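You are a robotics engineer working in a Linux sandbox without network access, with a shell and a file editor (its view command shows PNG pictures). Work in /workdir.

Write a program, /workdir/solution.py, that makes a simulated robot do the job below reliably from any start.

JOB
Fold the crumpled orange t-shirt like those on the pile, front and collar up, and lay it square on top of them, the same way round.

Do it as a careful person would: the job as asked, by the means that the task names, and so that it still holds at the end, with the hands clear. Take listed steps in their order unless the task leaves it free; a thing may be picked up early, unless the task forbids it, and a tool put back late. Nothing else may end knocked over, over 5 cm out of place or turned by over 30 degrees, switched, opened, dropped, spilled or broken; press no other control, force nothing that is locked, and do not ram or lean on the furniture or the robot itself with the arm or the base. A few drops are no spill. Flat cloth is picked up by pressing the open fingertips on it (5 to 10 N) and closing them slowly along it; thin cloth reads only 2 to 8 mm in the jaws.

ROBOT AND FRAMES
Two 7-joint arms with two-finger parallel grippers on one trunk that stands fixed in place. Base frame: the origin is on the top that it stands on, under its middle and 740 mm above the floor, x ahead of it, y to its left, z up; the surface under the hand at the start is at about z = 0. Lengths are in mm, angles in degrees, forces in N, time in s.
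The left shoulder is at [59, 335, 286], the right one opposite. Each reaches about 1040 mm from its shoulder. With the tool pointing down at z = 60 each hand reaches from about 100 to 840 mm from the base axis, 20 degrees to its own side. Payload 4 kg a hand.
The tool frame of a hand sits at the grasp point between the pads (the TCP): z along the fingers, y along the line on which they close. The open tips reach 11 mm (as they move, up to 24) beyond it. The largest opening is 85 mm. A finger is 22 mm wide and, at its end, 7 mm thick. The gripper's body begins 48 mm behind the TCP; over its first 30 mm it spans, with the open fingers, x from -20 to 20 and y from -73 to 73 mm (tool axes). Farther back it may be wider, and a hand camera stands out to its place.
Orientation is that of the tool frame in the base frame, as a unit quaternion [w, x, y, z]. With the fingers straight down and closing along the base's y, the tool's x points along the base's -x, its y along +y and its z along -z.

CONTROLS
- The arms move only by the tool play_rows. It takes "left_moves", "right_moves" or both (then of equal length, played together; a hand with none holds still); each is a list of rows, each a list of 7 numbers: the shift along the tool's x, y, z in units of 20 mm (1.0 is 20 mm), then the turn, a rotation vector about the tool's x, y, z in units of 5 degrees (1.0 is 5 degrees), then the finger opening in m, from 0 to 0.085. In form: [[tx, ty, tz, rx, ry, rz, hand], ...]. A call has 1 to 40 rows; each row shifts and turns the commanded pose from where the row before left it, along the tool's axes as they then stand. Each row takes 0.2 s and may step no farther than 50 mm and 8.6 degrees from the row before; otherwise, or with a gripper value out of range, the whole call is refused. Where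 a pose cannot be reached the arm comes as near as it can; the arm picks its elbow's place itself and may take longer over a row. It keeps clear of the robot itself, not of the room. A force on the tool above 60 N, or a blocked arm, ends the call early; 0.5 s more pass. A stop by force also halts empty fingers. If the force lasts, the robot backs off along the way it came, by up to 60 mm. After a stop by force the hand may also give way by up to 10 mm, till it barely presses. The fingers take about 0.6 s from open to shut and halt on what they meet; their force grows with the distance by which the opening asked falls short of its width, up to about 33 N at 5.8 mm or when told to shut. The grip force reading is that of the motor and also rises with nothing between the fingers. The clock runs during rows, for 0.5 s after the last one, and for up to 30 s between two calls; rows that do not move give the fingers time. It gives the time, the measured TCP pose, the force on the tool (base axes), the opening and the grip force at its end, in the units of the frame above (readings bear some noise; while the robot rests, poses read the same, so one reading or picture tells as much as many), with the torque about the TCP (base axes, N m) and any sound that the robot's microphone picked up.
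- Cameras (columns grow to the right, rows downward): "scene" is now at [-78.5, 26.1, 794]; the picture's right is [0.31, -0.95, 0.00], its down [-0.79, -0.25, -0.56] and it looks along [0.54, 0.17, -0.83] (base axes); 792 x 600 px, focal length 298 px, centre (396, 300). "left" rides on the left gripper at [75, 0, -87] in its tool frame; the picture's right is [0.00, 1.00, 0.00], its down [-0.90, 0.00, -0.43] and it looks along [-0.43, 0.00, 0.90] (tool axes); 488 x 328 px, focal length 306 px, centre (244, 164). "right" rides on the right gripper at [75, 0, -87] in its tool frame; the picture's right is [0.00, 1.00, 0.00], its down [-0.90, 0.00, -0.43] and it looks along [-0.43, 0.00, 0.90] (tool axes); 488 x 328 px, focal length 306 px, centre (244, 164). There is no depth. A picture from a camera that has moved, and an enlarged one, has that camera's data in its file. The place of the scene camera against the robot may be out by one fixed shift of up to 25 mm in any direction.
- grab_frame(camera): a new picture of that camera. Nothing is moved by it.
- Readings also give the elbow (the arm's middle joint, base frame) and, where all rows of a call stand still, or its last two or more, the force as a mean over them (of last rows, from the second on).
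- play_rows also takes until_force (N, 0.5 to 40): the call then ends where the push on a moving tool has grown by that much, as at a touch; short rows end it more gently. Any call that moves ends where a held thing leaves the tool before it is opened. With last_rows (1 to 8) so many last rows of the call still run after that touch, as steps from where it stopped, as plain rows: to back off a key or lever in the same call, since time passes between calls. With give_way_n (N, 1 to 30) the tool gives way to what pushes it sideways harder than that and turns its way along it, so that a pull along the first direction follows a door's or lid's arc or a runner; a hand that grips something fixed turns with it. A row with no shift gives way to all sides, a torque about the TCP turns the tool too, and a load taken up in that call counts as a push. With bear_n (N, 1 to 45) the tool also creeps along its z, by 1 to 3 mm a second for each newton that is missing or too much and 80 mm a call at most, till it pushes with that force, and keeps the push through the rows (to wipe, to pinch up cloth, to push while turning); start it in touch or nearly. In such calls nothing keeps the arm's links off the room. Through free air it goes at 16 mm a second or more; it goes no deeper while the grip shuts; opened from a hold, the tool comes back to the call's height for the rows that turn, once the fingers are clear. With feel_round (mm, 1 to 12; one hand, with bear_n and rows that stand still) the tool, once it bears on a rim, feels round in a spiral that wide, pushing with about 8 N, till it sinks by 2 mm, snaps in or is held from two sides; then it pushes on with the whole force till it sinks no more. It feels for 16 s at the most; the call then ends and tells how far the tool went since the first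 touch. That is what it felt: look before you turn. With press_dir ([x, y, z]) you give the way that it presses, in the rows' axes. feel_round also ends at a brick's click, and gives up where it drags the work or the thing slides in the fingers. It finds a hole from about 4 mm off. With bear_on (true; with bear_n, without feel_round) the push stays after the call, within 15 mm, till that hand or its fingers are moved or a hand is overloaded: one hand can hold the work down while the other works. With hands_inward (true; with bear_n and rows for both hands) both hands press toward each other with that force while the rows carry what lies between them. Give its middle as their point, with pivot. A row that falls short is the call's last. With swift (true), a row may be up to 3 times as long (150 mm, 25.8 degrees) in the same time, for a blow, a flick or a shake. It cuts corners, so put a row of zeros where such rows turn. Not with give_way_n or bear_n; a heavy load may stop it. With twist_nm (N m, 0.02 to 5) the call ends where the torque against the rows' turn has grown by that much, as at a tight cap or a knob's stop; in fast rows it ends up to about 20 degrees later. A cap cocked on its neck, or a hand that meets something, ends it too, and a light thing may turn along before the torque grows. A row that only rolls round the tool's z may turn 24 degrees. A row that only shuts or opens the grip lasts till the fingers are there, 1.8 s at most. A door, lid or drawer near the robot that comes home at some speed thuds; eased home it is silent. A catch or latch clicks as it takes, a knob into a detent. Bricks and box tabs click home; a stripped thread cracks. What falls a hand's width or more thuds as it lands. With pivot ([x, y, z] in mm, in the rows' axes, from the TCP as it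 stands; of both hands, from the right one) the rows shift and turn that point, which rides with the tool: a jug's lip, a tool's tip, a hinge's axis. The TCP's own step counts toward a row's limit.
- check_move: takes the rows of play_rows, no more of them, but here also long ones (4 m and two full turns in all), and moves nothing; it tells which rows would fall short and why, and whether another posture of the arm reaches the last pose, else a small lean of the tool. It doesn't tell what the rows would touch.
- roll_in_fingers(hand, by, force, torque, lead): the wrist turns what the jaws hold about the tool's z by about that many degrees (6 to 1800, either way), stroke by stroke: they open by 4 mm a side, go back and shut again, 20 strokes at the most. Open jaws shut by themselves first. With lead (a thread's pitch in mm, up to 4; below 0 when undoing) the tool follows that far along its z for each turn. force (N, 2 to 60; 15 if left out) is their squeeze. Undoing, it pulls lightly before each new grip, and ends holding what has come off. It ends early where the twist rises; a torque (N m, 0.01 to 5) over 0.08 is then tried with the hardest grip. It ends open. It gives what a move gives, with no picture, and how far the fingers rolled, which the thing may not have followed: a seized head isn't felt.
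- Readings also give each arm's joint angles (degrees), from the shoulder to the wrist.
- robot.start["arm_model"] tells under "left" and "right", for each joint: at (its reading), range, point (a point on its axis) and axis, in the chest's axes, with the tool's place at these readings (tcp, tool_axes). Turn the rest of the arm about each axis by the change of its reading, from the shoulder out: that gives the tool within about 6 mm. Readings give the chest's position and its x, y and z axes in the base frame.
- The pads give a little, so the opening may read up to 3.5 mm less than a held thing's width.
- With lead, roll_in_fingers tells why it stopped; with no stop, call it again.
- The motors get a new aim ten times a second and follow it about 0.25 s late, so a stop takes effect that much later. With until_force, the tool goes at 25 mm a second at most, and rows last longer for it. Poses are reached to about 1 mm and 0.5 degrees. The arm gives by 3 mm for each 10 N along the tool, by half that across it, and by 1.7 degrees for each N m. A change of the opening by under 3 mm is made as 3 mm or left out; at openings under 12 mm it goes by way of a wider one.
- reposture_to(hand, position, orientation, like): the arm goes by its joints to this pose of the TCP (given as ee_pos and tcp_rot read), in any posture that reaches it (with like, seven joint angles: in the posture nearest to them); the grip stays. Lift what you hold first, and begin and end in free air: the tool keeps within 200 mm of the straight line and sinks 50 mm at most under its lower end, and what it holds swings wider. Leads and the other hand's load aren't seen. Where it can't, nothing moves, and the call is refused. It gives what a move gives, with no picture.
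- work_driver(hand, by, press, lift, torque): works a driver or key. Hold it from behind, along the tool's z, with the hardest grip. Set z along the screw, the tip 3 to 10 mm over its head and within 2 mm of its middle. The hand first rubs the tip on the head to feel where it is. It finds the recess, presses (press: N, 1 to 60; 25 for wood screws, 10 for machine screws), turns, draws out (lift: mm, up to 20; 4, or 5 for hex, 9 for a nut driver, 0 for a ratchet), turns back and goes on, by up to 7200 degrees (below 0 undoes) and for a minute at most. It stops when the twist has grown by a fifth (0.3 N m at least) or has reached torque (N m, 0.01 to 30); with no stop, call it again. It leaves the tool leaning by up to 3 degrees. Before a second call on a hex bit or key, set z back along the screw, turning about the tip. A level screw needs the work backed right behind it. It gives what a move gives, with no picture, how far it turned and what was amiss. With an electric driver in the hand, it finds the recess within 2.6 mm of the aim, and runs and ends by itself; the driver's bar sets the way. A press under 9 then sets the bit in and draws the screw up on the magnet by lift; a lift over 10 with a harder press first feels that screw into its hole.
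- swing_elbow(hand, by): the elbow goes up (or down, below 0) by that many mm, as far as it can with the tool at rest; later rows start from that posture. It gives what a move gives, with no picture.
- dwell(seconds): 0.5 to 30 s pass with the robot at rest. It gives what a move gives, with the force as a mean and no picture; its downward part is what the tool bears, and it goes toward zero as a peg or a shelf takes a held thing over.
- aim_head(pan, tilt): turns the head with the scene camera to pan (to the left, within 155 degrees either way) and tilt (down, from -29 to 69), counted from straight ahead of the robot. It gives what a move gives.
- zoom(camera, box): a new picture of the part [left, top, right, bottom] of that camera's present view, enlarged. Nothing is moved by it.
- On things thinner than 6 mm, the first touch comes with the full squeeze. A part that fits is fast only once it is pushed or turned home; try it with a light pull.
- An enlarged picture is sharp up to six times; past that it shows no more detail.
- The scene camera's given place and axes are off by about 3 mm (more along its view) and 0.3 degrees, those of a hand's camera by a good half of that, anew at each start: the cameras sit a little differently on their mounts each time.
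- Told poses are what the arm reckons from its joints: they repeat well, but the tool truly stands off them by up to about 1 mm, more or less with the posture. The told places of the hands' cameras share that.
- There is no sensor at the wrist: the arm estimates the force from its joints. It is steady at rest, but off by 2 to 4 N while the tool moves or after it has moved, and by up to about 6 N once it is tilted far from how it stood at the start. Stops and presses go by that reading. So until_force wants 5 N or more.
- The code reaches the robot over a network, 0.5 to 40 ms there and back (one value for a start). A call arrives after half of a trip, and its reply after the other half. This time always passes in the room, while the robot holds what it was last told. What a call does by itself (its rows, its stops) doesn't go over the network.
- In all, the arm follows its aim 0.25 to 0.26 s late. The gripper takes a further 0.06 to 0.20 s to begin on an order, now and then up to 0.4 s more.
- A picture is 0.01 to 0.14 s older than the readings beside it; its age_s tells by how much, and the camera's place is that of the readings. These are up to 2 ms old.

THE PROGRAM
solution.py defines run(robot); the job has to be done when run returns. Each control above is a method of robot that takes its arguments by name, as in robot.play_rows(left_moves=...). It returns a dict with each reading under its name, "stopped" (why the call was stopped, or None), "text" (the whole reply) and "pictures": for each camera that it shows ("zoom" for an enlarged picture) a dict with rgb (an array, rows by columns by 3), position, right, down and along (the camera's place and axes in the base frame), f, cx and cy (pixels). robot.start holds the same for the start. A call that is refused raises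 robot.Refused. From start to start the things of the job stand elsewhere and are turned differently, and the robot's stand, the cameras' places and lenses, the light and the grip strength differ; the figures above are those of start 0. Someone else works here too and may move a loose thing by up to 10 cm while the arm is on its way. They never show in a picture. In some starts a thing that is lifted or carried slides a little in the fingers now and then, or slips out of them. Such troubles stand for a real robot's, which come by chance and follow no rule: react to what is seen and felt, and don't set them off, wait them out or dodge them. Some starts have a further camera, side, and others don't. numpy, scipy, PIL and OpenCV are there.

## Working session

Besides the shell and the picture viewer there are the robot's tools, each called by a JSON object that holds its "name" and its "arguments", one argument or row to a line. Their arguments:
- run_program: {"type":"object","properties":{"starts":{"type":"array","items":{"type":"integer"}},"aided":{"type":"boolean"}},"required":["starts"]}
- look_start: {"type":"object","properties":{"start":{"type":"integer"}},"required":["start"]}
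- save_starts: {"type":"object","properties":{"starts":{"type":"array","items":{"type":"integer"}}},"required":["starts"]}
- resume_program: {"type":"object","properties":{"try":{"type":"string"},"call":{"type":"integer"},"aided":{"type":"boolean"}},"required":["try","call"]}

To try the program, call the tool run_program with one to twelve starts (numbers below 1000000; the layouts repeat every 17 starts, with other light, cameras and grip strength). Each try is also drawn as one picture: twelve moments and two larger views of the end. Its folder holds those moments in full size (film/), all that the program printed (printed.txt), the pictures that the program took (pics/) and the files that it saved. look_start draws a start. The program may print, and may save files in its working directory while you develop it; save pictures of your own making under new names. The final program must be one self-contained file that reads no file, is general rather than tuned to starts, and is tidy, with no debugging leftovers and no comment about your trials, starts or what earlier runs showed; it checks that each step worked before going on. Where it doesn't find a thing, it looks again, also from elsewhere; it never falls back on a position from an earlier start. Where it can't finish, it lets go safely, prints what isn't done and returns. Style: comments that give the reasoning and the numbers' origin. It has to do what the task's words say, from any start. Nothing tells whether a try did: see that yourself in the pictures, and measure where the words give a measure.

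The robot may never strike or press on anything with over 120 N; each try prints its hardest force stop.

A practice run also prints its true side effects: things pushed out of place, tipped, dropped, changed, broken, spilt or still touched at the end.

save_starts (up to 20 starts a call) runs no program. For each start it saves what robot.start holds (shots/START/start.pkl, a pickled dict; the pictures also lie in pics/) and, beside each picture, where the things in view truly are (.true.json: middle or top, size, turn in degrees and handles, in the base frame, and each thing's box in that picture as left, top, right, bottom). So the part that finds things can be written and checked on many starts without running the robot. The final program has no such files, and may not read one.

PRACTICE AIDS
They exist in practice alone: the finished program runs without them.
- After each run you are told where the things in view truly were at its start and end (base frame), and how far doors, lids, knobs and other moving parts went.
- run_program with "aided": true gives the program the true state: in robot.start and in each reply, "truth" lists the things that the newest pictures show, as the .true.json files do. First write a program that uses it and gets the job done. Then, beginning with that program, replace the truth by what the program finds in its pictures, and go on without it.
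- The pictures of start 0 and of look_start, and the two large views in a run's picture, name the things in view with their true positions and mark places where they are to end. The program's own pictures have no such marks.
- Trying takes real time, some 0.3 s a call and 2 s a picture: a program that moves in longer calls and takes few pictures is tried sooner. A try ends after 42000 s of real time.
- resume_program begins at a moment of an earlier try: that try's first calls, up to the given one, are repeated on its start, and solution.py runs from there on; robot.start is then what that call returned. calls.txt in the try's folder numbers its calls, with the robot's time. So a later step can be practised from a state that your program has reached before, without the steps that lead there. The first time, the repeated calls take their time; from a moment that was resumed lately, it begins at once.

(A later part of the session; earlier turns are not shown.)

View /workdir/dev/m.png

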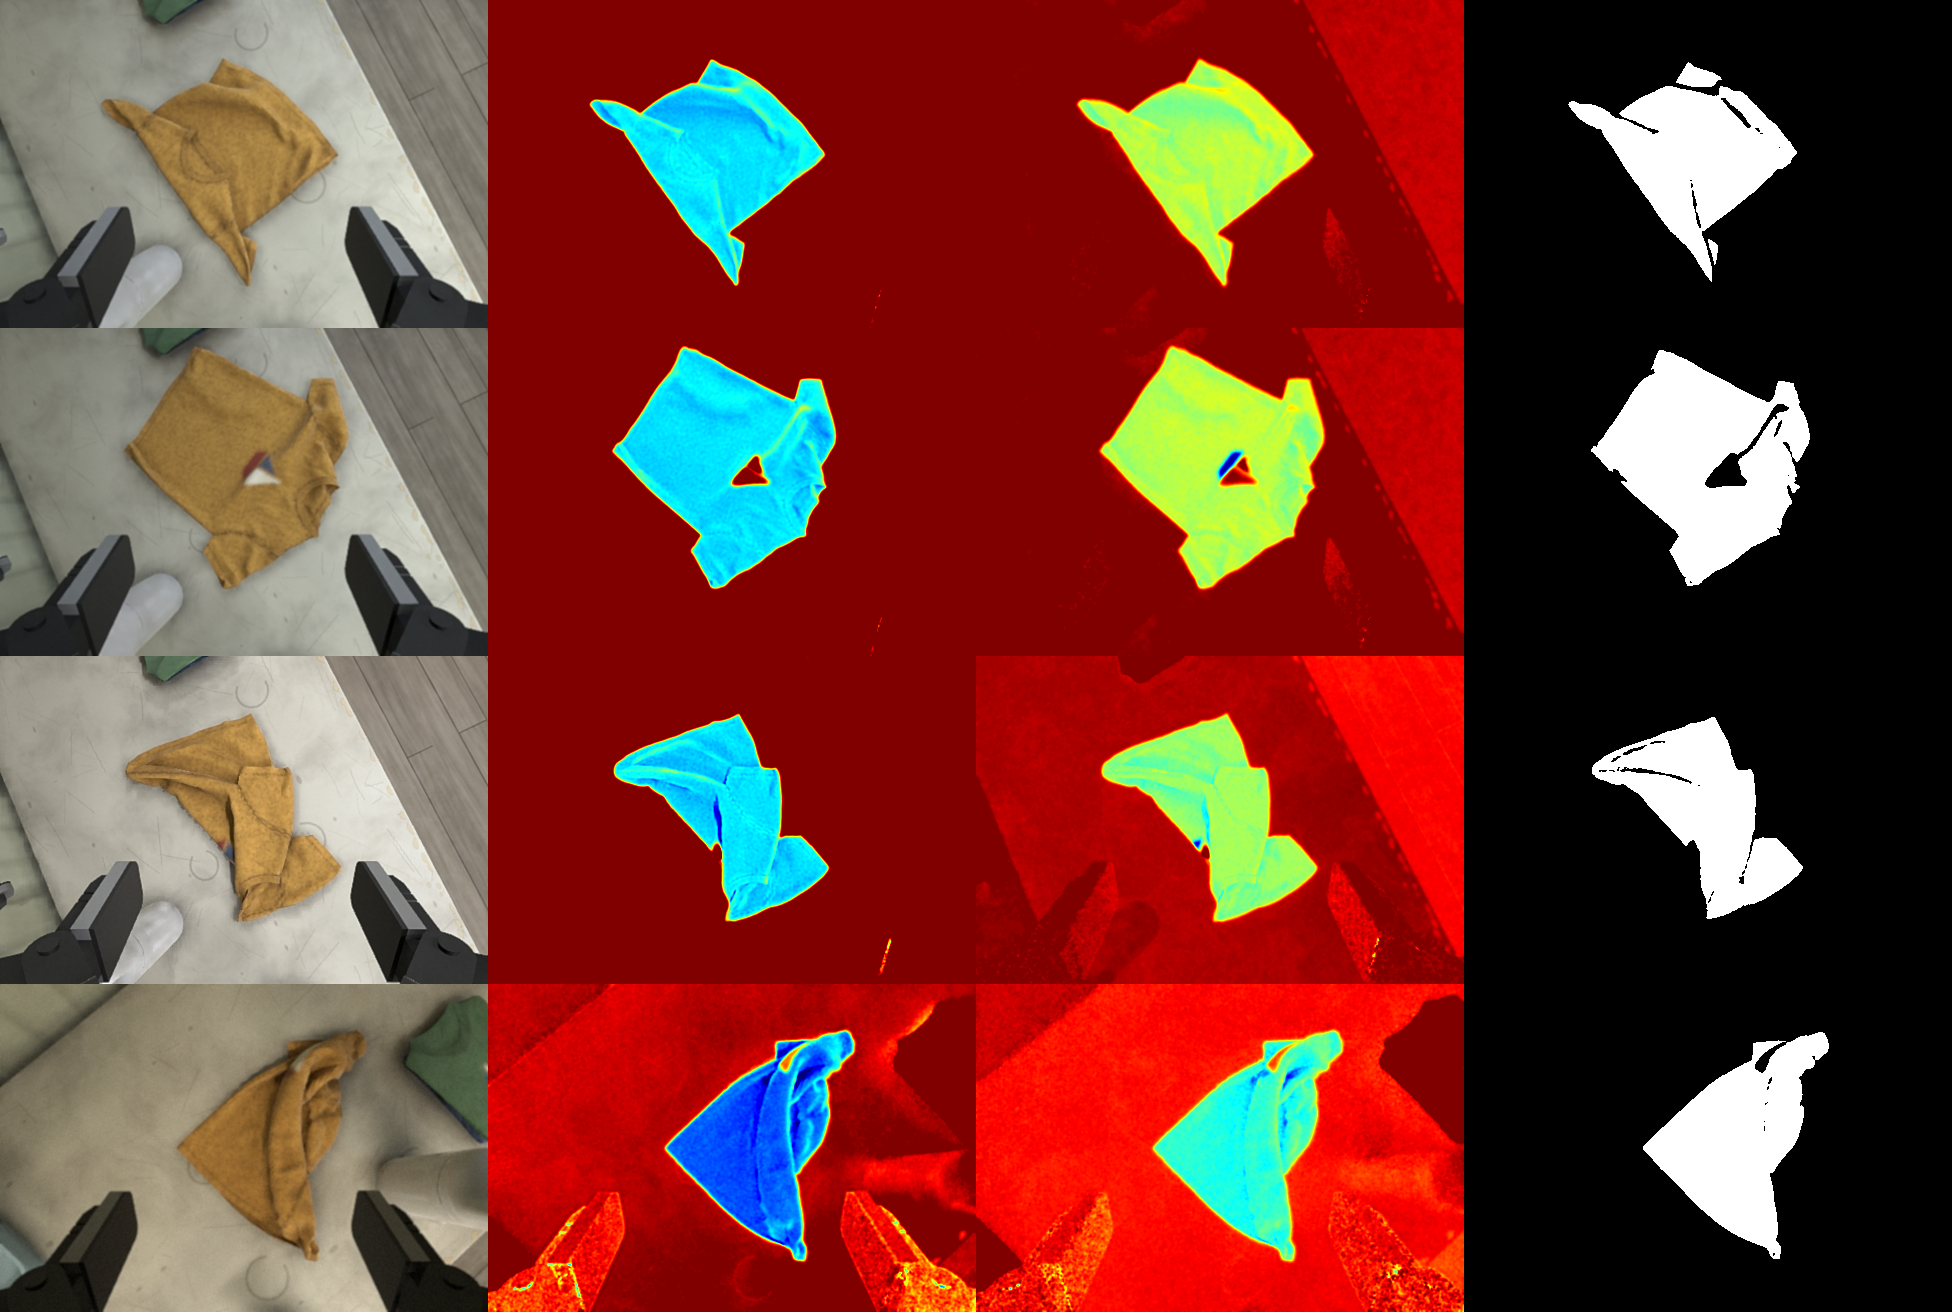

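```bash
cd /workdir/dev; wc -l src/*.py; cat src/a_*.py src/b_*.py src/c_*.py
```

```text
   98 src/a_geom.py
  185 src/b_arm.py
  128 src/c_robot.py
  144 src/d_view.py
  147 src/e_room.py
  254 src/f_plan.py
  113 src/g_shirt.py
  259 src/h_hands.py
  194 src/i_job.py
 1522 total
"""Fold a crumpled t-shirt with two arms and lay it square on its pile.

Lengths are in mm and angles in degrees, in the robot's base frame.
"""
from contextlib import suppress

import cv2
import numpy as np
from scipy import ndimage
from scipy.spatial.transform import Rotation

HANDS = ('left', 'right')
OTHER = {'left': 'right', 'right': 'left'}


class Trouble(Exception):
    """A step did not work; the caller lets go, looks again and starts over."""


# ---------------------------------------------------------------- geometry
# A frame is (x, y, turn) on the table.  A pose is seven numbers: the point
# between the fingertips (3), the bearing in which the hand camera stands out,
# the tilt of the fingers from straight down (a vector, 2) and the opening.

def unit(angle):
    return np.stack([np.cos(np.radians(angle)), np.sin(np.radians(angle))], -1)


def bearing(v):
    return np.degrees(np.arctan2(v[..., 1], v[..., 0]))


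def wrap(angle, period=360):
    return (angle + period / 2) % period - period / 2


def length(v):
    return np.sqrt(dot(v, v))


def dot(a, b):
    return np.einsum('...i,...i->...', a, b)


def at(xy, z):
    xy = np.asarray(xy, float)
    return np.concatenate([xy, np.broadcast_to(z, xy.shape[:-1])[..., None]], -1)


def turned(v, angle):
    v, (c, s) = np.asarray(v, float), np.moveaxis(unit(angle), -1, 0)
    return np.stack([c * v[..., 0] - s * v[..., 1], s * v[..., 0] + c * v[..., 1]], -1)


def to_world(frame, xy):
    return frame[..., :2] + turned(xy, frame[..., 2])


def to_local(frame, xy):
    return turned(xy - frame[..., :2], -frame[..., 2])


def pose(xy, z, camera, tilt=(0, 0), opening=0):
    return np.array([*xy, z, camera, *tilt, opening], float)


def placed(frame, local):
    """Poses given in a frame, as poses in the base frame."""
    xy = to_world(frame, local[..., :2])
    out = np.array(np.broadcast_to(local, xy.shape[:-1] + (7,)))
    out[..., :2], out[..., 4:6] = xy, turned(local[..., 4:6], frame[..., 2])
    out[..., 3] += frame[..., 2]
    return out


def changed(old, shift=(0, 0), z=None, opening=None):
    new = old.copy()
    new[:2] += shift
    new[2] = old[2] if z is None else z
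    new[6] = old[6] if opening is None else opening
    return new


def grid(*axes):
    return np.stack(np.meshgrid(*axes, indexing='ij'), -1).reshape(-1, len(axes)).astype(float)


def border(corners, step):
    """Points along a closed polygon, at most `step` apart."""
    corners = np.asarray(corners, float)
    return np.concatenate([np.linspace(a, b, int(length(b - a) // step) + 1, endpoint=False)
                           for a, b in zip(corners, np.roll(corners, -1, 0))])


def box(half_x, y0, y1):
    return np.array([(-half_x, y0), (half_x, y0), (half_x, y1), (-half_x, y1)], float)


# --------------------------------------------------------------- arm model
# Shoulders and link lengths are those of the robot's arm model.  Each arm is
# kept in an upright plane, elbow up, and is wrapped in balls for clearance.
SHOULDER = {'left': np.array([60., 330, 286]), 'right': np.array([60., -330, 286])}
UPPER_ARM, FOREARM, WRIST_TO_TCP = 421, 314, 310
CAMERA_AT = np.array([75., 0, -87])
BALLS = np.array([50, 50, 50, 48, 48, 46, 45, 40, 26, 26, 28, 28], float)
STRAY = np.array([7, 14, 20, 10] + [0] * 8)     # the elbow does not quite keep to that plane
ELBOW, WRIST = 2, 4            # the numbers of their balls
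POSTS = ((60, 330, 50, 330), (60, -330, 50, 330), (0, 0, 42, 200), (-40, 0, 40, 900))  # x, y, radius, top
SHELF_HEIGHT, SHELF_DEPTH = 775, 195   # room left for what hangs on a wall above the work
LIMIT = 9                      # each term of the strain reaches this at its hard limit


def tip_length(opening):
    """The fingertips swing forward as they close: 11 mm past the TCP open, 24 mm shut."""
    return np.interp(opening, [20, 40, 60, 85], [24, 22.8, 19, 11])


def tool_axes(poses):
    tilt = np.radians(poses[..., 4:6])
    size = length(tilt)
    z = at(tilt * np.sinc(size / np.pi)[..., None], -np.cos(size))
    level = at(unit(poses[..., 3]), 0)
    x = level - (dot(level, z) / (1 + np.cos(size)))[..., None] * (z - [0, 0, 1])
    return x, np.cross(z, x), z


def tool_frame(poses):
    """TCP and rotation matrix of poses."""
    x, y, z = tool_axes(poses)
    return poses[..., :3] - tip_length(poses[..., 6:]) * z, np.stack([x, y, z], -1)


def heading(hand, point):
    return bearing(point[..., :2] - SHOULDER[hand][:2])


def around(hand, angle, radius):
    return SHOULDER[hand][:2] + unit(angle) * np.asarray(radius)[..., None]


def excess(value, easy, hard):
    """0 up to the easy value, LIMIT at the hard one, and steep beyond that."""
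    share = np.maximum((value - easy) / (hard - easy), 0)
    return LIMIT * (share ** 2 + 10 * np.maximum(share - 1, 0))


def posture(hand, poses):
    """Balls round the arm, strain on its joints, and the direction of its forearm with its three bends."""
    x, y, z = tool_axes(poses)
    tcp = poses[..., :3] - tip_length(poses[..., 6:]) * z
    wrist = tcp - WRIST_TO_TCP * z
    line = wrist - SHOULDER[hand]
    reach, radius = length(line), length(line[..., :2]) + 1e-6
    cosine = (UPPER_ARM ** 2 + reach ** 2 - FOREARM ** 2) / (2 * UPPER_ARM * reach)
    rise = np.arctan2(line[..., 2], radius) + np.arccos(np.clip(cosine, -1, 1))
    upper = at(line[..., :2] * (np.cos(rise) / radius)[..., None], np.sin(rise))
    elbow = SHOULDER[hand] + UPPER_ARM * upper
    fore = (wrist - elbow) / length(wrist - elbow)[..., None]
    bends = np.degrees([np.pi / 2 - rise, np.arccos(np.clip(dot(upper, fore), -1, 1)),
                        np.arccos(np.clip(dot(fore, z), -1, 1))])
    roll = np.degrees(np.arctan2(dot(fore, y), dot(fore, x)))
    # The joint ranges allow a reach of 243 to 735, a wrist bend of 117 and a
    # roll of 175.  A straight wrist, or one above the shoulder, is singular, and
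    # an upper arm that leans back does not follow when the hand swings round.
    strain = (excess(reach, 700, 730) + excess(reach, 280, 250) + excess(radius, 140, 70) + excess(bends[0], 10, -15)
              + excess(bends[2], 102, 115) + excess(bends[2], 25, 0) + excess(abs(roll), 150, 175)
              + excess(z[..., 2] - fore[..., 2], -.1, .3))
    spread = (18 + poses[..., 6:] / 3) * y
    balls = np.stack([elbow - 280 * upper, elbow - 140 * upper, elbow, (elbow + wrist) / 2, wrist,
                      tcp - 225 * z, tcp - 150 * z, tcp - 95 * z, tcp - 50 * z + spread, tcp - 50 * z - spread,
                      tcp - 100 * z + 72 * x + 22 * y, tcp - 100 * z + 72 * x - 22 * y], -2)
    return balls, strain, (fore, bends)


def joint_angles(hand, goal):
    """The seven joints' angles at a pose, with the arm in its upright plane."""
    balls, _, (fore, (shoulder, elbow, wrist)) = posture(hand, goal)
    x, y, z = tool_axes(goal)
    turn, sign = heading(hand, balls[WRIST]), -1 if hand == 'left' else 1
    normal = at(unit(turn + 90), 0)
    twist, roll = np.degrees(np.arctan2([z @ normal, fore @ y], [z @ np.cross(normal, fore), fore @ x]))
    return np.array([sign * turn, shoulder, 0, elbow, -sign * twist, wrist, sign * roll])


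def strain_of(hand, poses, walls):
    """Balls and strain of poses, counting the walls, the table and the robot's own posts."""
    balls, strain, _ = posture(hand, poses)
    height = balls[..., 2]
    gap = height - BALLS + 15                       # the table is the best known of them
    for normal, offset in walls:
        to_wall = offset - balls[..., :2] @ normal - BALLS - STRAY
        to_shelf = np.maximum(to_wall - SHELF_DEPTH, SHELF_HEIGHT - height - BALLS) + 20
        gap = np.minimum(gap, np.minimum(to_wall, to_shelf))
    for x, y, radius, top in POSTS:
        first = WRIST + 1 if y == SHOULDER[hand][1] else 0
        to_post = length(at(balls[..., :2] - (x, y), np.maximum(height - top, 0))) - BALLS - radius
        gap[..., first:] = np.minimum(gap, to_post)[..., first:]
    return balls, strain + excess(gap.min(-1), 50, 5)


def crowding(balls, others):
    """Strain from the nearness of the two arms."""
    balls, others, radii = (part.astype(np.float32) for part in (balls, others, BALLS))
    square = (dot(balls, balls)[..., :, None] + dot(others, others)[..., None, :]
              - 2 * balls @ np.swapaxes(others, -1, -2))
    gap = np.sqrt(np.maximum(square, 0)) - (radii[:, None] + radii)
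    return excess(gap.reshape(*gap.shape[:-2], -1).min(-1), 45, 5)


def with_tilts(poses, tilts):
    out = np.array(np.broadcast_to(poses[..., None, :], poses.shape[:-1] + (tilts.shape[-2], 7)))
    out[..., 4:6] += tilts
    return out


def eased(hand, poses, walls, keep, pinching=False):
    """Each pose with the `keep` extra tilts that suit the arm best; their balls and their strain.

    Fingers that are to pinch may tip only about the line on which they close,
    so that both still meet the table.
    """
    if pinching:
        amounts = np.array([0, 7, -7, 14, -14, 22, -22])
        tilts, price = amounts[:, None] * unit(poses[..., 3:4]), (amounts / 14) ** 2
    else:
        amounts = np.array([(0, 0), (15, 0), (30, 0), (45, 0), (58, 0), (-15, 0), (-30, 0),
                            (0, 18), (0, -18), (30, 25), (30, -25)])
        tilts, price = turned(amounts, heading(hand, poses)[..., None]), (length(amounts) / 40) ** 2
    options = with_tilts(poses, tilts)
    balls, strain = strain_of(hand, options, walls)
    best = (*np.indices(strain.shape[:-1] + (keep,))[:-1], np.argsort(strain + price)[..., :keep])
    return options[best], balls[best], (strain + price)[best]


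TILTS = np.array(sorted((t for t in grid(*[np.arange(-64, 65, 8)] * 2) if length(t) < 66), key=length))
TILT_CHANGE = (length(TILTS[:, None] - TILTS) / 16) ** 2


def relieved(tracks, walls, still, exact):
    """Tilt the hands along their tracks so that the arms reach and keep clear.

    The tilts are chosen for a whole track at once (dynamic programming), one arm
    after the other.  Returns the tracks and the worst strain left on them.
    """
    tracks, moving = dict(tracks), [h for h in HANDS if h not in still]
    options = {h: with_tilts(tracks[h], TILTS) for h in moving}
    fits = {h: strain_of(h, options[h], walls) for h in moving}
    for turn, hand in enumerate(moving + moving[:-1]):
        balls, strain = fits[hand]
        if turn or len(moving) == 1:
            strain = strain + crowding(balls, posture(OTHER[hand], tracks[OTHER[hand]])[0][:, None])
        cost = strain + (length(TILTS) / 40) ** 2
        cost[0, 1:] = 1e9
        cost[-1, 1:] += 1e9 * exact
        total, came = cost[0], []
        for row in cost[1:]:
            through = total + TILT_CHANGE
            came.append(through.argmin(1))
            total = through.min(1) + row
        choice = [total.argmin()]
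        for back in came[::-1]:
            choice.insert(0, back[choice[0]])
        tilt = TILTS[choice]
        tilt[1:-1] = (tilt[:-2] + 2 * tilt[1:-1] + tilt[2:]) / 4
        tracks[hand] = options[hand][:, 0].copy()
        tracks[hand][:, 4:6] += tilt
    fits = {h: strain_of(h, tracks[h], walls) for h in HANDS}
    strain = np.maximum(np.max([fits[h][1] for h in moving], 0), crowding(fits['left'][0], fits['right'][0]))
    return tracks, strain[1:].max() - max(strain[0] - LIMIT / 2, 0)   # a way out of a tight spot is allowed


def paced(tracks, step, turn=8.):
    """Resample both tracks so that no row shifts by more than `step` or turns by more than `turn`."""
    effort = 1e-6
    for track in tracks.values():
        tcp, axes = tool_frame(track)
        angle = np.degrees(Rotation.from_matrix(np.swapaxes(axes[:-1], 1, 2) @ axes[1:]).magnitude())
        effort = np.maximum(effort, np.maximum(length(np.diff(tcp, axis=0)) / step, angle / turn))
    clock = np.r_[0, np.cumsum(effort)]
    times = np.linspace(0, clock[-1], int(clock[-1]) + 2)
    return {h: np.stack([np.interp(times, clock, column) for column in track.T], 1) for h, track in tracks.items()}


# ------------------------------------------------------------------ motion
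CLEAR = 95        # fingertip height for travel: above the pile, the heap and a low basket
OPEN = 85


class Arms:
    """Moves the two hands through poses and checks that they got there."""

    def __init__(self, robot):
        self.robot, self.walls, self.pose = robot, [], {}
        self.reading = robot.start
        for hand in HANDS:
            opening = self.reading[hand + '_opening']
            self.pose[hand] = pose((0, 0), 0, 0, opening=min(opening, OPEN) if opening > 15 else 0)
        self.take(robot.start)

    def measured(self, hand):
        w, x, y, z = self.reading[hand + '_tcp_rot']
        return np.array(self.reading[hand + '_ee_pos'], float), Rotation.from_quat([x, y, z, w]).as_matrix()

    def take(self, reply):
        """Note a reply; the poses then are the measured ones."""
        self.reading = reply
        for hand in HANDS:
            tcp, axes = self.measured(hand)
            x, z, opening = axes[:, 0], axes[:, 2], self.pose[hand][6]
            level = x + x[2] / (1 - z[2]) * (z - [0, 0, 1])
            tip = tcp + tip_length(opening) * z
            camera = heading(hand, tip) + wrap(bearing(level) - heading(hand, tip))
            tilt = unit(bearing(z)) * np.degrees(np.arccos(min(-z[2], 1)))
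            self.pose[hand] = pose(tip[:2], tip[2], camera, tilt, opening)

    def play(self, tracks, **options):
        """Play poses, one to a row."""
        for first in range(0, len(next(iter(tracks.values()))), 40):
            moves = {}
            for hand, track in tracks.items():
                track = np.array(track[first:first + 40])
                tcp, axes = (np.concatenate([[now], rest]) for now, rest in zip(self.measured(hand), tool_frame(track)))
                back = np.swapaxes(axes[:-1], 1, 2)
                shift = (back @ np.diff(tcp, axis=0)[..., None])[..., 0]
                turn = Rotation.from_matrix(back @ axes[1:]).as_rotvec(degrees=True)
                moves[hand + '_moves'] = np.c_[shift / 20, turn / 5, np.clip(track[:, 6], 0, OPEN) / 1000].tolist()
                self.pose[hand] = track[-1]
            aims = dict(self.pose)
            try:
                self.take(self.robot.play_rows(**moves, **options))
            except self.robot.Refused as refusal:
                self.take(self.reading)
                raise Trouble(f'a move was refused: {refusal}')
            if options:
                return bool(self.reading['stopped'])
            if self.reading['stopped'] or any(length(aims[h][:3] - self.pose[h][:3]) > 15 for h in tracks):
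                raise Trouble(f"a move ended early: {self.reading['stopped'] or 'a hand fell short'}")

    def plan(self, ways, step, exact=False):
        """Rows through the given poses, and their worst strain."""
        count = len(next(iter(ways.values())))
        tracks = {h: np.array([self.pose[h], *ways.get(h, [self.pose[h]] * count)]) for h in HANDS}
        for hand, track in tracks.items():
            # The camera's bearing is counted from the arm's heading, so that the
            # wrist never rolls through its stop.
            course = np.unwrap(heading(hand, track), period=360)
            track[:, 3] = course + wrap(track[:, 3] - course)
        tracks, strain = relieved(paced(tracks, 45, 12), self.walls, [h for h in HANDS if h not in ways], exact)
        return {h: track[1:] for h, track in paced(tracks, step).items() if h in ways}, strain

    def move(self, ways, step=46, **options):
        """Go through poses; the openings change evenly on the way."""
        tracks, strain = self.plan(ways, step)
        if strain > 2 * LIMIT:
            raise Trouble('the arms cannot follow a move')
        return self.play(tracks, **options)

    def travel(self, goals):
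        """Bring empty hands to poses: up, round their own shoulders, and if need be one after the other."""
        def swing(hand, pull):
            start, goal = self.pose[hand], goals[hand]
            start = changed(start, z=max(start[2], CLEAR - 5))
            share = np.linspace(0, 1, 7)
            course = np.array([heading(hand, p) for p in (start, goal)])
            radius = np.array([length(p[:2] - SHOULDER[hand][:2]) for p in (start, goal)])
            way = np.linspace(start, goal, 7)
            angle = np.interp(share, (0, 1), course)
            way[:, :2] = around(hand, angle, np.interp(share, (0, 1), radius) * (1 - pull * np.sin(np.pi * share)))
            way[:, 3] = angle + np.interp(share, (0, 1), wrap([start[3], goal[3]] - course))
            way[:, 2] += 250 * max(pull, 0) * np.sin(np.pi * share)
            return list(way)

        self.level_elbows()
        best = None
        for pull, first in [(p, f) for f in (None, *goals) for p in (0, .25, -.2)]:
            ways = {h: swing(h, pull) for h in goals}
            if first:
                ways = {h: way + way[-1:] * 7 if h == first else way[:1] * 7 + way for h, way in ways.items()}
            tracks, strain = self.plan(ways, 46, exact=True)
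            if best is None or strain < best[1] - 1:
                best = tracks, strain
            if strain < LIMIT / 2:
                break
        if best[1] > 2 * LIMIT:
            raise Trouble('no free way for the hands')
        self.play(best[0])
        self.level_elbows()

    def straighten(self, hand, goal):
        """Go to a pose by the joints, ending with the arm in its upright plane."""
        tcp, axes = tool_frame(goal)
        x, y, z, w = Rotation.from_matrix(axes).as_quat()
        try:
            self.take(self.robot.reposture_to(hand=hand, position=tcp.tolist(), orientation=np.array([w, x, y, z]).tolist(),
                                              like=joint_angles(hand, goal).tolist()))
        except self.robot.Refused as refusal:
            raise Trouble(f'an arm could not be straightened: {refusal}')

    def level_elbows(self):
        """An elbow lags whenever its hand swings round, and the lags would add up; bring it back into its plane."""
        for hand in HANDS:
            off = length(self.reading[hand + '_elbow'] - posture(hand, self.pose[hand])[0][ELBOW])
            if off > 40 or abs(self.reading[hand + '_joint angles'][2]) > 35:
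                with suppress(Trouble):            # too near the other arm: it is done at the next stop
                    self.straighten(hand, self.pose[hand])

    def holds(self, hand):
        """Shut and empty, the jaws read 0; the thinnest tuft of cloth keeps them 0.3 mm apart."""
        return self.reading[hand + '_opening'] > .15
```

```bash
cd /workdir/dev; cat src/d_*.py src/e_*.py
```

```text
# ------------------------------------------------------------------- views
# All seeing is done with the hand cameras, whose places are known best.  Their
# pictures are mapped onto a plan of the table: row = y, column = x.
CELL, PLAN_ORIGIN, PLAN_SIZE = 2., np.array([-600., -1200]), (900, 1200)
# Picture axes in the tool frame: right, down, along.
CAMERA_AXES = np.array([[0, 1, 0], [-.9017, 0, -.4323], [-.4323, 0, .9017]])
FIELD = np.array([.77, .51])       # slopes of the picture's edges, less a small margin


def cells_to_mm(cells):
    return PLAN_ORIGIN + CELL * np.asarray(cells, float)


def look_up(plan, xy):
    """Values of a plan at points; those outside it get the value at its rim."""
    column, row = np.moveaxis(np.clip(np.rint((xy - PLAN_ORIGIN) / CELL), 0, np.array(PLAN_SIZE) - 1).astype(int), -1, 0)
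    return plan[row, column]


def filled(polygon):
    plan = np.zeros(PLAN_SIZE[::-1], np.uint8)
    return cv2.fillPoly(plan, [np.rint((polygon - PLAN_ORIGIN) / CELL).astype(np.int32)], 1) > 0


def distance_to(mask):
    return CELL * np.minimum(cv2.distanceTransform((~mask).astype(np.uint8), cv2.DIST_L2, 5), 1000)


def opened(mask, width):
    """A mask without its parts that are narrower than this."""
    return cv2.morphologyEx(mask.astype(np.uint8), cv2.MORPH_OPEN, np.ones([int(width / CELL) | 1] * 2)) > 0


def outlines(mask, least):
    """Outer outlines of the patches of at least this area, largest first."""
    found = cv2.findContours(mask.astype(np.uint8), cv2.RETR_EXTERNAL, cv2.CHAIN_APPROX_NONE)[0]
    found = sorted(found, key=cv2.contourArea, reverse=True)
    return [cells_to_mm(c[:, 0]) for c in found if cv2.contourArea(c) * CELL ** 2 >= least]


def area(outline):
    return cv2.contourArea(outline.astype(np.float32))


def covering(hand, poses):
    """Centres and radii of balls that cover an arm; the first seven are its upper arm."""
    balls = posture(hand, poses)[0]
    chain = np.concatenate([np.broadcast_to(SHOULDER[hand], balls[..., :1, :].shape), balls[..., :8, :]], -2)
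    _, y, z = tool_axes(poses)
    links = [chain[..., i // 2, :] / 2 + chain[..., (i + 1) // 2, :] / 2 for i in range(17)]
    fingers = [poses[..., :3] - back * z + side * (poses[..., 6:] / 2 + 5) * y for back in (8, 30, 52) for side in (-1, 1)]
    return np.concatenate([np.stack(links + fingers, -2), balls[..., 8:, :]], -2), np.array([62] * 17 + [18] * 6 + [38] * 4)


def blocked(eye, rays, centres, radii):
    """Which lines of sight meet a ball."""
    centres = centres - eye[..., None, :]
    grazing = np.sqrt(np.maximum(dot(centres, centres) - radii ** 2, 0))
    return (rays / length(rays)[..., None] @ np.swapaxes(centres, -1, -2) > grazing[..., None, :]).any(-1)


def unhidden(hand, poses, eye, axes, rays):
    """Which lines of sight of a hand's camera miss its fingers, its arm and the robot's posts."""
    slopes = rays @ np.swapaxes(axes, -1, -2)
    across, down = np.moveaxis(slopes[..., :2] / np.maximum(slopes[..., 2:], 1e-3), -1, 0)
    # The fingers rise from the lower edge of the picture; their tips are 125 mm from the lens.
    opening = poses[..., 6:]
    beside = abs(across) - opening / 2 / 125 + .01
    hidden = (down > .125 - (OPEN - opening) / 1200) & (beside > 0) & (beside < .08 + down)
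    posts = np.array([(x, y, z, radius + 12) for x, y, radius, top in POSTS for z in range(0, top, 35)], float)
    centres, radii = covering(hand, poses)
    return ~(hidden | blocked(eye, rays, posts[:, :3], posts[:, 3]) | blocked(eye, rays, centres[..., :7, :], radii[:7]))


def sights(hand, poses, points):
    """The camera's place at these poses, its rays to the points, and which of them it shows."""
    tcp, tool = tool_frame(poses)
    eye, axes = tcp + tool @ CAMERA_AT, CAMERA_AXES @ np.swapaxes(tool, -1, -2)
    rays = points - eye[..., None, :]
    slopes = rays @ np.swapaxes(axes, -1, -2)
    return eye, rays, (abs(slopes[..., :2]) < FIELD * slopes[..., 2:]).all(-1) & unhidden(hand, poses, eye, axes, rays)


def vantages(hand, centre):
    """Poses all over the hand's reach from which its camera looks at a point of the table."""
    turn, radius, z, roll = grid((-75, -45, -22, 0, 22, 45, 75), range(200, 701, 70), range(250, 571, 80), range(-135, 136, 45)).T
    course = np.clip(heading(hand, centre) + turn, -115, 115)
    poses = np.c_[around(hand, course, radius), z, course + roll, np.zeros((len(z), 2)), np.full(len(z), OPEN)]
    for _ in range(3):
        tcp, tool = tool_frame(poses)
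        eye = tcp + tool @ CAMERA_AT
        away = centre - eye[:, :2]
        # The camera looks 26 degrees toward the fingers; the free part of its picture is 5 degrees above that.
        poses[:, 4:6] = unit(bearing(away)) * np.degrees(np.arctan2(length(away), eye[:, 2]))[:, None] + 21 * unit(poses[:, 3])
    return poses[length(poses[:, 4:6]) < 62]


class View:
    """A picture of a hand camera, without the parts that show the robot itself."""

    def __init__(self, picture, hand, poses):
        self.eye, self.focal = np.array(picture['position'], float), picture['f']
        self.axes = np.array([picture[k] for k in ('right', 'down', 'along')], float)
        # Pixel indices name pixel centres, half a pixel in from the picture's own coordinates.
        self.centre = np.array([picture['cx'], picture['cy']]) - .5
        self.colour = cv2.GaussianBlur(picture['rgb'].astype(np.float32), (0, 0), .8) + 1
        height, width = self.colour.shape[:2]
        rays = at(grid(range(2, width, 4), range(2, height, 4)) - self.centre, self.focal) @ self.axes
        clear = (unhidden(hand, poses[hand], self.eye, self.axes, rays)
                 & ~blocked(self.eye, rays, *covering(OTHER[hand], poses[OTHER[hand]])))
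        clear = clear.reshape(len(range(2, width, 4)), -1).T
        self.valid = cv2.resize(clear.astype(np.float32), (width, height)) > .9
        red, green, blue = np.moveaxis(self.colour, -1, 0)
        # Ratios of the channels hold in light and shade.  Orange cloth has at most
        # 45 % as much blue as red; the table and the wooden floor have over 60 %.
        self.orange = (blue < .45 * red) & (green > .42 * red) & (green < .8 * red) & (red > 25)

    def plan(self, image, height=0):
        """An image of this view on the plan, taken to lie at that height; 0 where it is not seen."""
        steps = np.stack([(CELL, 0, 0), (0, CELL, 0), at(PLAN_ORIGIN, height) - self.eye], 1)
        lens = np.array([[self.focal, 0, self.centre[0]], [0, self.focal, self.centre[1]], [0, 0, 1]])
        return cv2.warpPerspective(image.astype(np.float32), lens @ self.axes @ steps, PLAN_SIZE,
                                   flags=cv2.INTER_LINEAR | cv2.WARP_INVERSE_MAP)

    def sample(self, image, points):
        """Values of an image at points in the room, and whether the view shows these."""
        slopes = (points - self.eye) @ self.axes.T
        where = (self.centre + self.focal * slopes[:, :2] / np.maximum(slopes[:, 2:], 1)).astype(np.float32)[None]
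        values, shown = (cv2.remap(i.astype(np.float32), where, None, cv2.INTER_LINEAR)[0] for i in (image, self.valid))
        return values, shown > .99

    def ground(self):
        """The point of the table's plane behind each pixel."""
        rays = at(np.moveaxis(np.indices(self.valid.shape)[::-1], 0, -1) - self.centre, self.focal) @ self.axes
        return self.eye[:2] - rays[..., :2] * self.eye[2] / np.minimum(rays[..., 2:], -1)

    def shirt(self, margin=0):
        """The orange cloth with its print, widened by so many pixels."""
        return ndimage.maximum_filter(ndimage.binary_fill_holes(self.orange), 2 * margin + 1)

    def seen(self, height=0):
        return self.plan(self.valid, height) > .99


# -------------------------------------------------------------------- room

def blend(views, image_of, height=0):
    """Mean of an image over the views on the plan, and where any of them sees."""
    total, count = 0, 0
    for view in views:
        seen = view.seen(height)
        total, count = total + (view.plan(image_of(view), height).T * seen.T).T, count + seen
    return (total.T / np.maximum(count, 1).T).T, count > 0


def find_table(views):
    """The table's four edges as (outward normal, offset), and those of them that are walls.

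    An edge lies in the table's plane, so it falls on the same line in all views,
    and it is darker on its outer side: the floor, or the shadow in the seam to a
    wall.  Beyond a seam it gets bright again, and that tells the walls.
    """
    slope, count = 0, 0
    for view in views:
        shade = cv2.GaussianBlur(view.plan(np.log(view.colour.sum(-1))), (0, 0), 1.5)
        seen = cv2.erode(view.seen().astype(np.uint8), np.ones((11, 11)))
        slope, count = slope + np.stack(np.gradient(shade)[::-1], -1) * seen[..., None], count + seen
    darker = -slope / np.maximum(count, 1)[..., None] / CELL
    rows, columns = np.nonzero(length(darker) > .008)       # 0.8 % a mm: above stains and soft shadows
    points, normals = cells_to_mm(np.c_[columns, rows]), bearing(darker[rows, columns])
    feet = np.array(POSTS, float)[:3, :2]

    def line(angle):
        offsets = points[abs(wrap(normals - angle)) < 12] @ unit(angle)
        votes, bins = np.histogram(offsets, np.arange((feet @ unit(angle)).max() + 35, 1500, 4))
        votes = np.convolve(votes, (1, 2, 1), 'same')
        return votes.max(), bins[votes.argmax()] + 2

    turn = max(np.arange(0, 90, .5), key=lambda a: sum(line(a + side)[0] for side in (0, 90, 180, 270)))
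    edges = [(unit(turn + side), line(turn + side)[1]) for side in (0, 90, 180, 270)]
    corners = np.array([n * d + m * e for (n, d), (m, e) in zip(edges, edges[1:] + edges[:1])])
    light, seen = blend(views, lambda view: view.colour.sum(-1))
    walls = []
    for (normal, offset), a, b in zip(edges, np.roll(corners, 1, 0), corners):
        spots = np.linspace(a, b, 60)[:, None] + np.array([4, 8, 12, 60])[:, None] * normal
        values = look_up(light, spots)[look_up(seen, spots).all(1)]
        if len(values) > 10 and np.median(values[:, :3].min(1) / values[:, 3]) < .85:
            walls.append((normal, offset + 8))
    return corners, walls


def rectangle(outline, near):
    """Frame at the centre of the least rectangle round an outline, turned least from `near`; its size."""
    centre, _, angle = cv2.minAreaRect(outline.astype(np.float32))
    frame = np.array([*centre, near + wrap(angle - near, 90)])
    return frame, np.ptp(to_local(frame, outline), axis=0)


class Pile:
    """The folded shirts: a frame at their middle with y toward the collar, their size and height."""

    def __init__(self, frame, size, top):
        self.frame, self.size, self.top = frame, size, top

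    def local(self, margin=0):
        half = self.size / 2 + margin
        return box(half[0], -half[1], half[1])

    def outline(self, margin=0):
        return to_world(self.frame, self.local(margin))


class Room:
    """The table, its walls, and what stands on it apart from the orange shirt."""

    def __init__(self, views):
        self.corners, self.walls = find_table(views)
        self.top = filled(self.corners)
        self.to_edge = distance_to(~self.top) - distance_to(self.top)
        # What the survey could not see counts as taken, except right round the robot's own posts.
        self.things = np.zeros_like(self.top)
        posts = np.any([filled(box(105, -105, 105) + (x, y)) for x, y, _, _ in POSTS[:3]], 0)
        self.blind = opened(self.top & ~np.any([view.seen() for view in views], 0) & ~posts, 50)
        self.note(views)

    def tint(self, view):
        """Colour of each pixel as against the bare table's, whatever the light and the camera's cast."""
        tint = np.log(view.colour[..., ::2] / view.colour[..., 1:2])
        on_table = look_up(self.top, view.ground()) & view.valid & ~view.orange
        if on_table.sum() < 2000:
            return np.zeros_like(tint)
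        light = view.colour.sum(-1)
        return tint - np.median(tint[on_table & (light >= np.median(light[on_table]))], 0)

    def note(self, views):
        """Bring the plan of the things up to date where these views see.

        The table's own tint varies by 0.05; a pale blue basket differs from it by 0.2.
        """
        foreign, seen = blend(views, lambda v: (length(self.tint(v)) > .13) & ~v.shirt(9), 20)
        self.things = opened(np.where(seen, foreign > .5, self.things) & (self.to_edge > 12), 14)
        self.outlines = [cv2.convexHull(o.astype(np.float32))[:, 0].astype(float) for o in outlines(self.things, 2500)]
        self.to_things = distance_to(np.any([self.blind] + [filled(o) for o in self.outlines], 0))

    def cramp(self, cloth):
        """How tight it is for cloth to lie at these points."""
        to_posts = np.min([length(cloth - (x, y)) - radius for x, y, radius, _ in POSTS[:3]], 0)
        return (excess(look_up(self.to_edge, cloth).min(-1), 45, -5) + excess(to_posts.min(-1), 45, 5)
                + excess(look_up(self.to_things, cloth).min(-1), 70, 15))

    def pile_outline(self):
        """The thing whose size is most like that of a shirt folded in thirds and in half."""
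        misfits = [abs(np.log(np.sort(rectangle(o, 0)[1]) / (.58 * 2 * HEM, NECK[1] / 2))).max() for o in self.outlines]
        return self.outlines[np.argmin(misfits)] if misfits and min(misfits) < .25 else None

    def height_of(self, outline, views):
        """The height at which the pattern on a thing's top falls on the same spots in all views."""
        frame, size = rectangle(outline, 0)
        spots = to_world(frame, grid(*[np.arange(-half, half, 3) for half in size / 2 - 15]))
        tints, heights, scatter = [self.tint(view) for view in views], np.arange(10, 110, 2), []
        for height in heights:
            values, seen = (np.array(part) for part in zip(*[v.sample(t, at(spots, height)) for v, t in zip(views, tints)]))
            count = seen.sum(0)
            mean = (values * seen[..., None]).sum(0) / np.maximum(count, 1)[:, None]
            scatter.append((length(values - mean) ** 2 * seen).sum() / max((count - 1).clip(0).sum(), 1))
        return float(heights[np.argmin(scatter)])

    def measure_pile(self, view, near, top):
        """The top shirt of the pile, from a view that shows all of it; None if it does not."""
        tint = view.plan(self.tint(view), top - 6)        # its rounded rim lies a little below its top
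        seen = view.seen(top - 6)
        known = filled(near) & seen & (length(tint) > .13)
        if known.sum() * CELL ** 2 < 5000:
            return None
        colour = np.median(tint[known], 0)
        same = opened(seen & (length(tint - colour) < length(colour) / 2) & (self.to_edge > 0), 6)
        found = [o for o in outlines(same, 15000) if length(o.mean(0) - near.mean(0)) < 200]
        if not found or look_up(distance_to(~seen), found[0]).min() < 6:
            return None
        frame, size = rectangle(found[0], 0)
        if size[0] > size[1]:
            frame, size = rectangle(found[0], frame[2] + 90)
        # A print sits on the chest, and that lies toward the fold, away from the collar.
        printed = (distance_to(~filled(found[0])) > 8) & ~same
        if printed.sum() * CELL ** 2 < 300:
            return None
        if to_local(frame, cells_to_mm(np.argwhere(printed)[:, ::-1])).mean(0)[1] > 0:
            frame[2] = wrap(frame[2] + 180)
        return Pile(frame, size, top)
```

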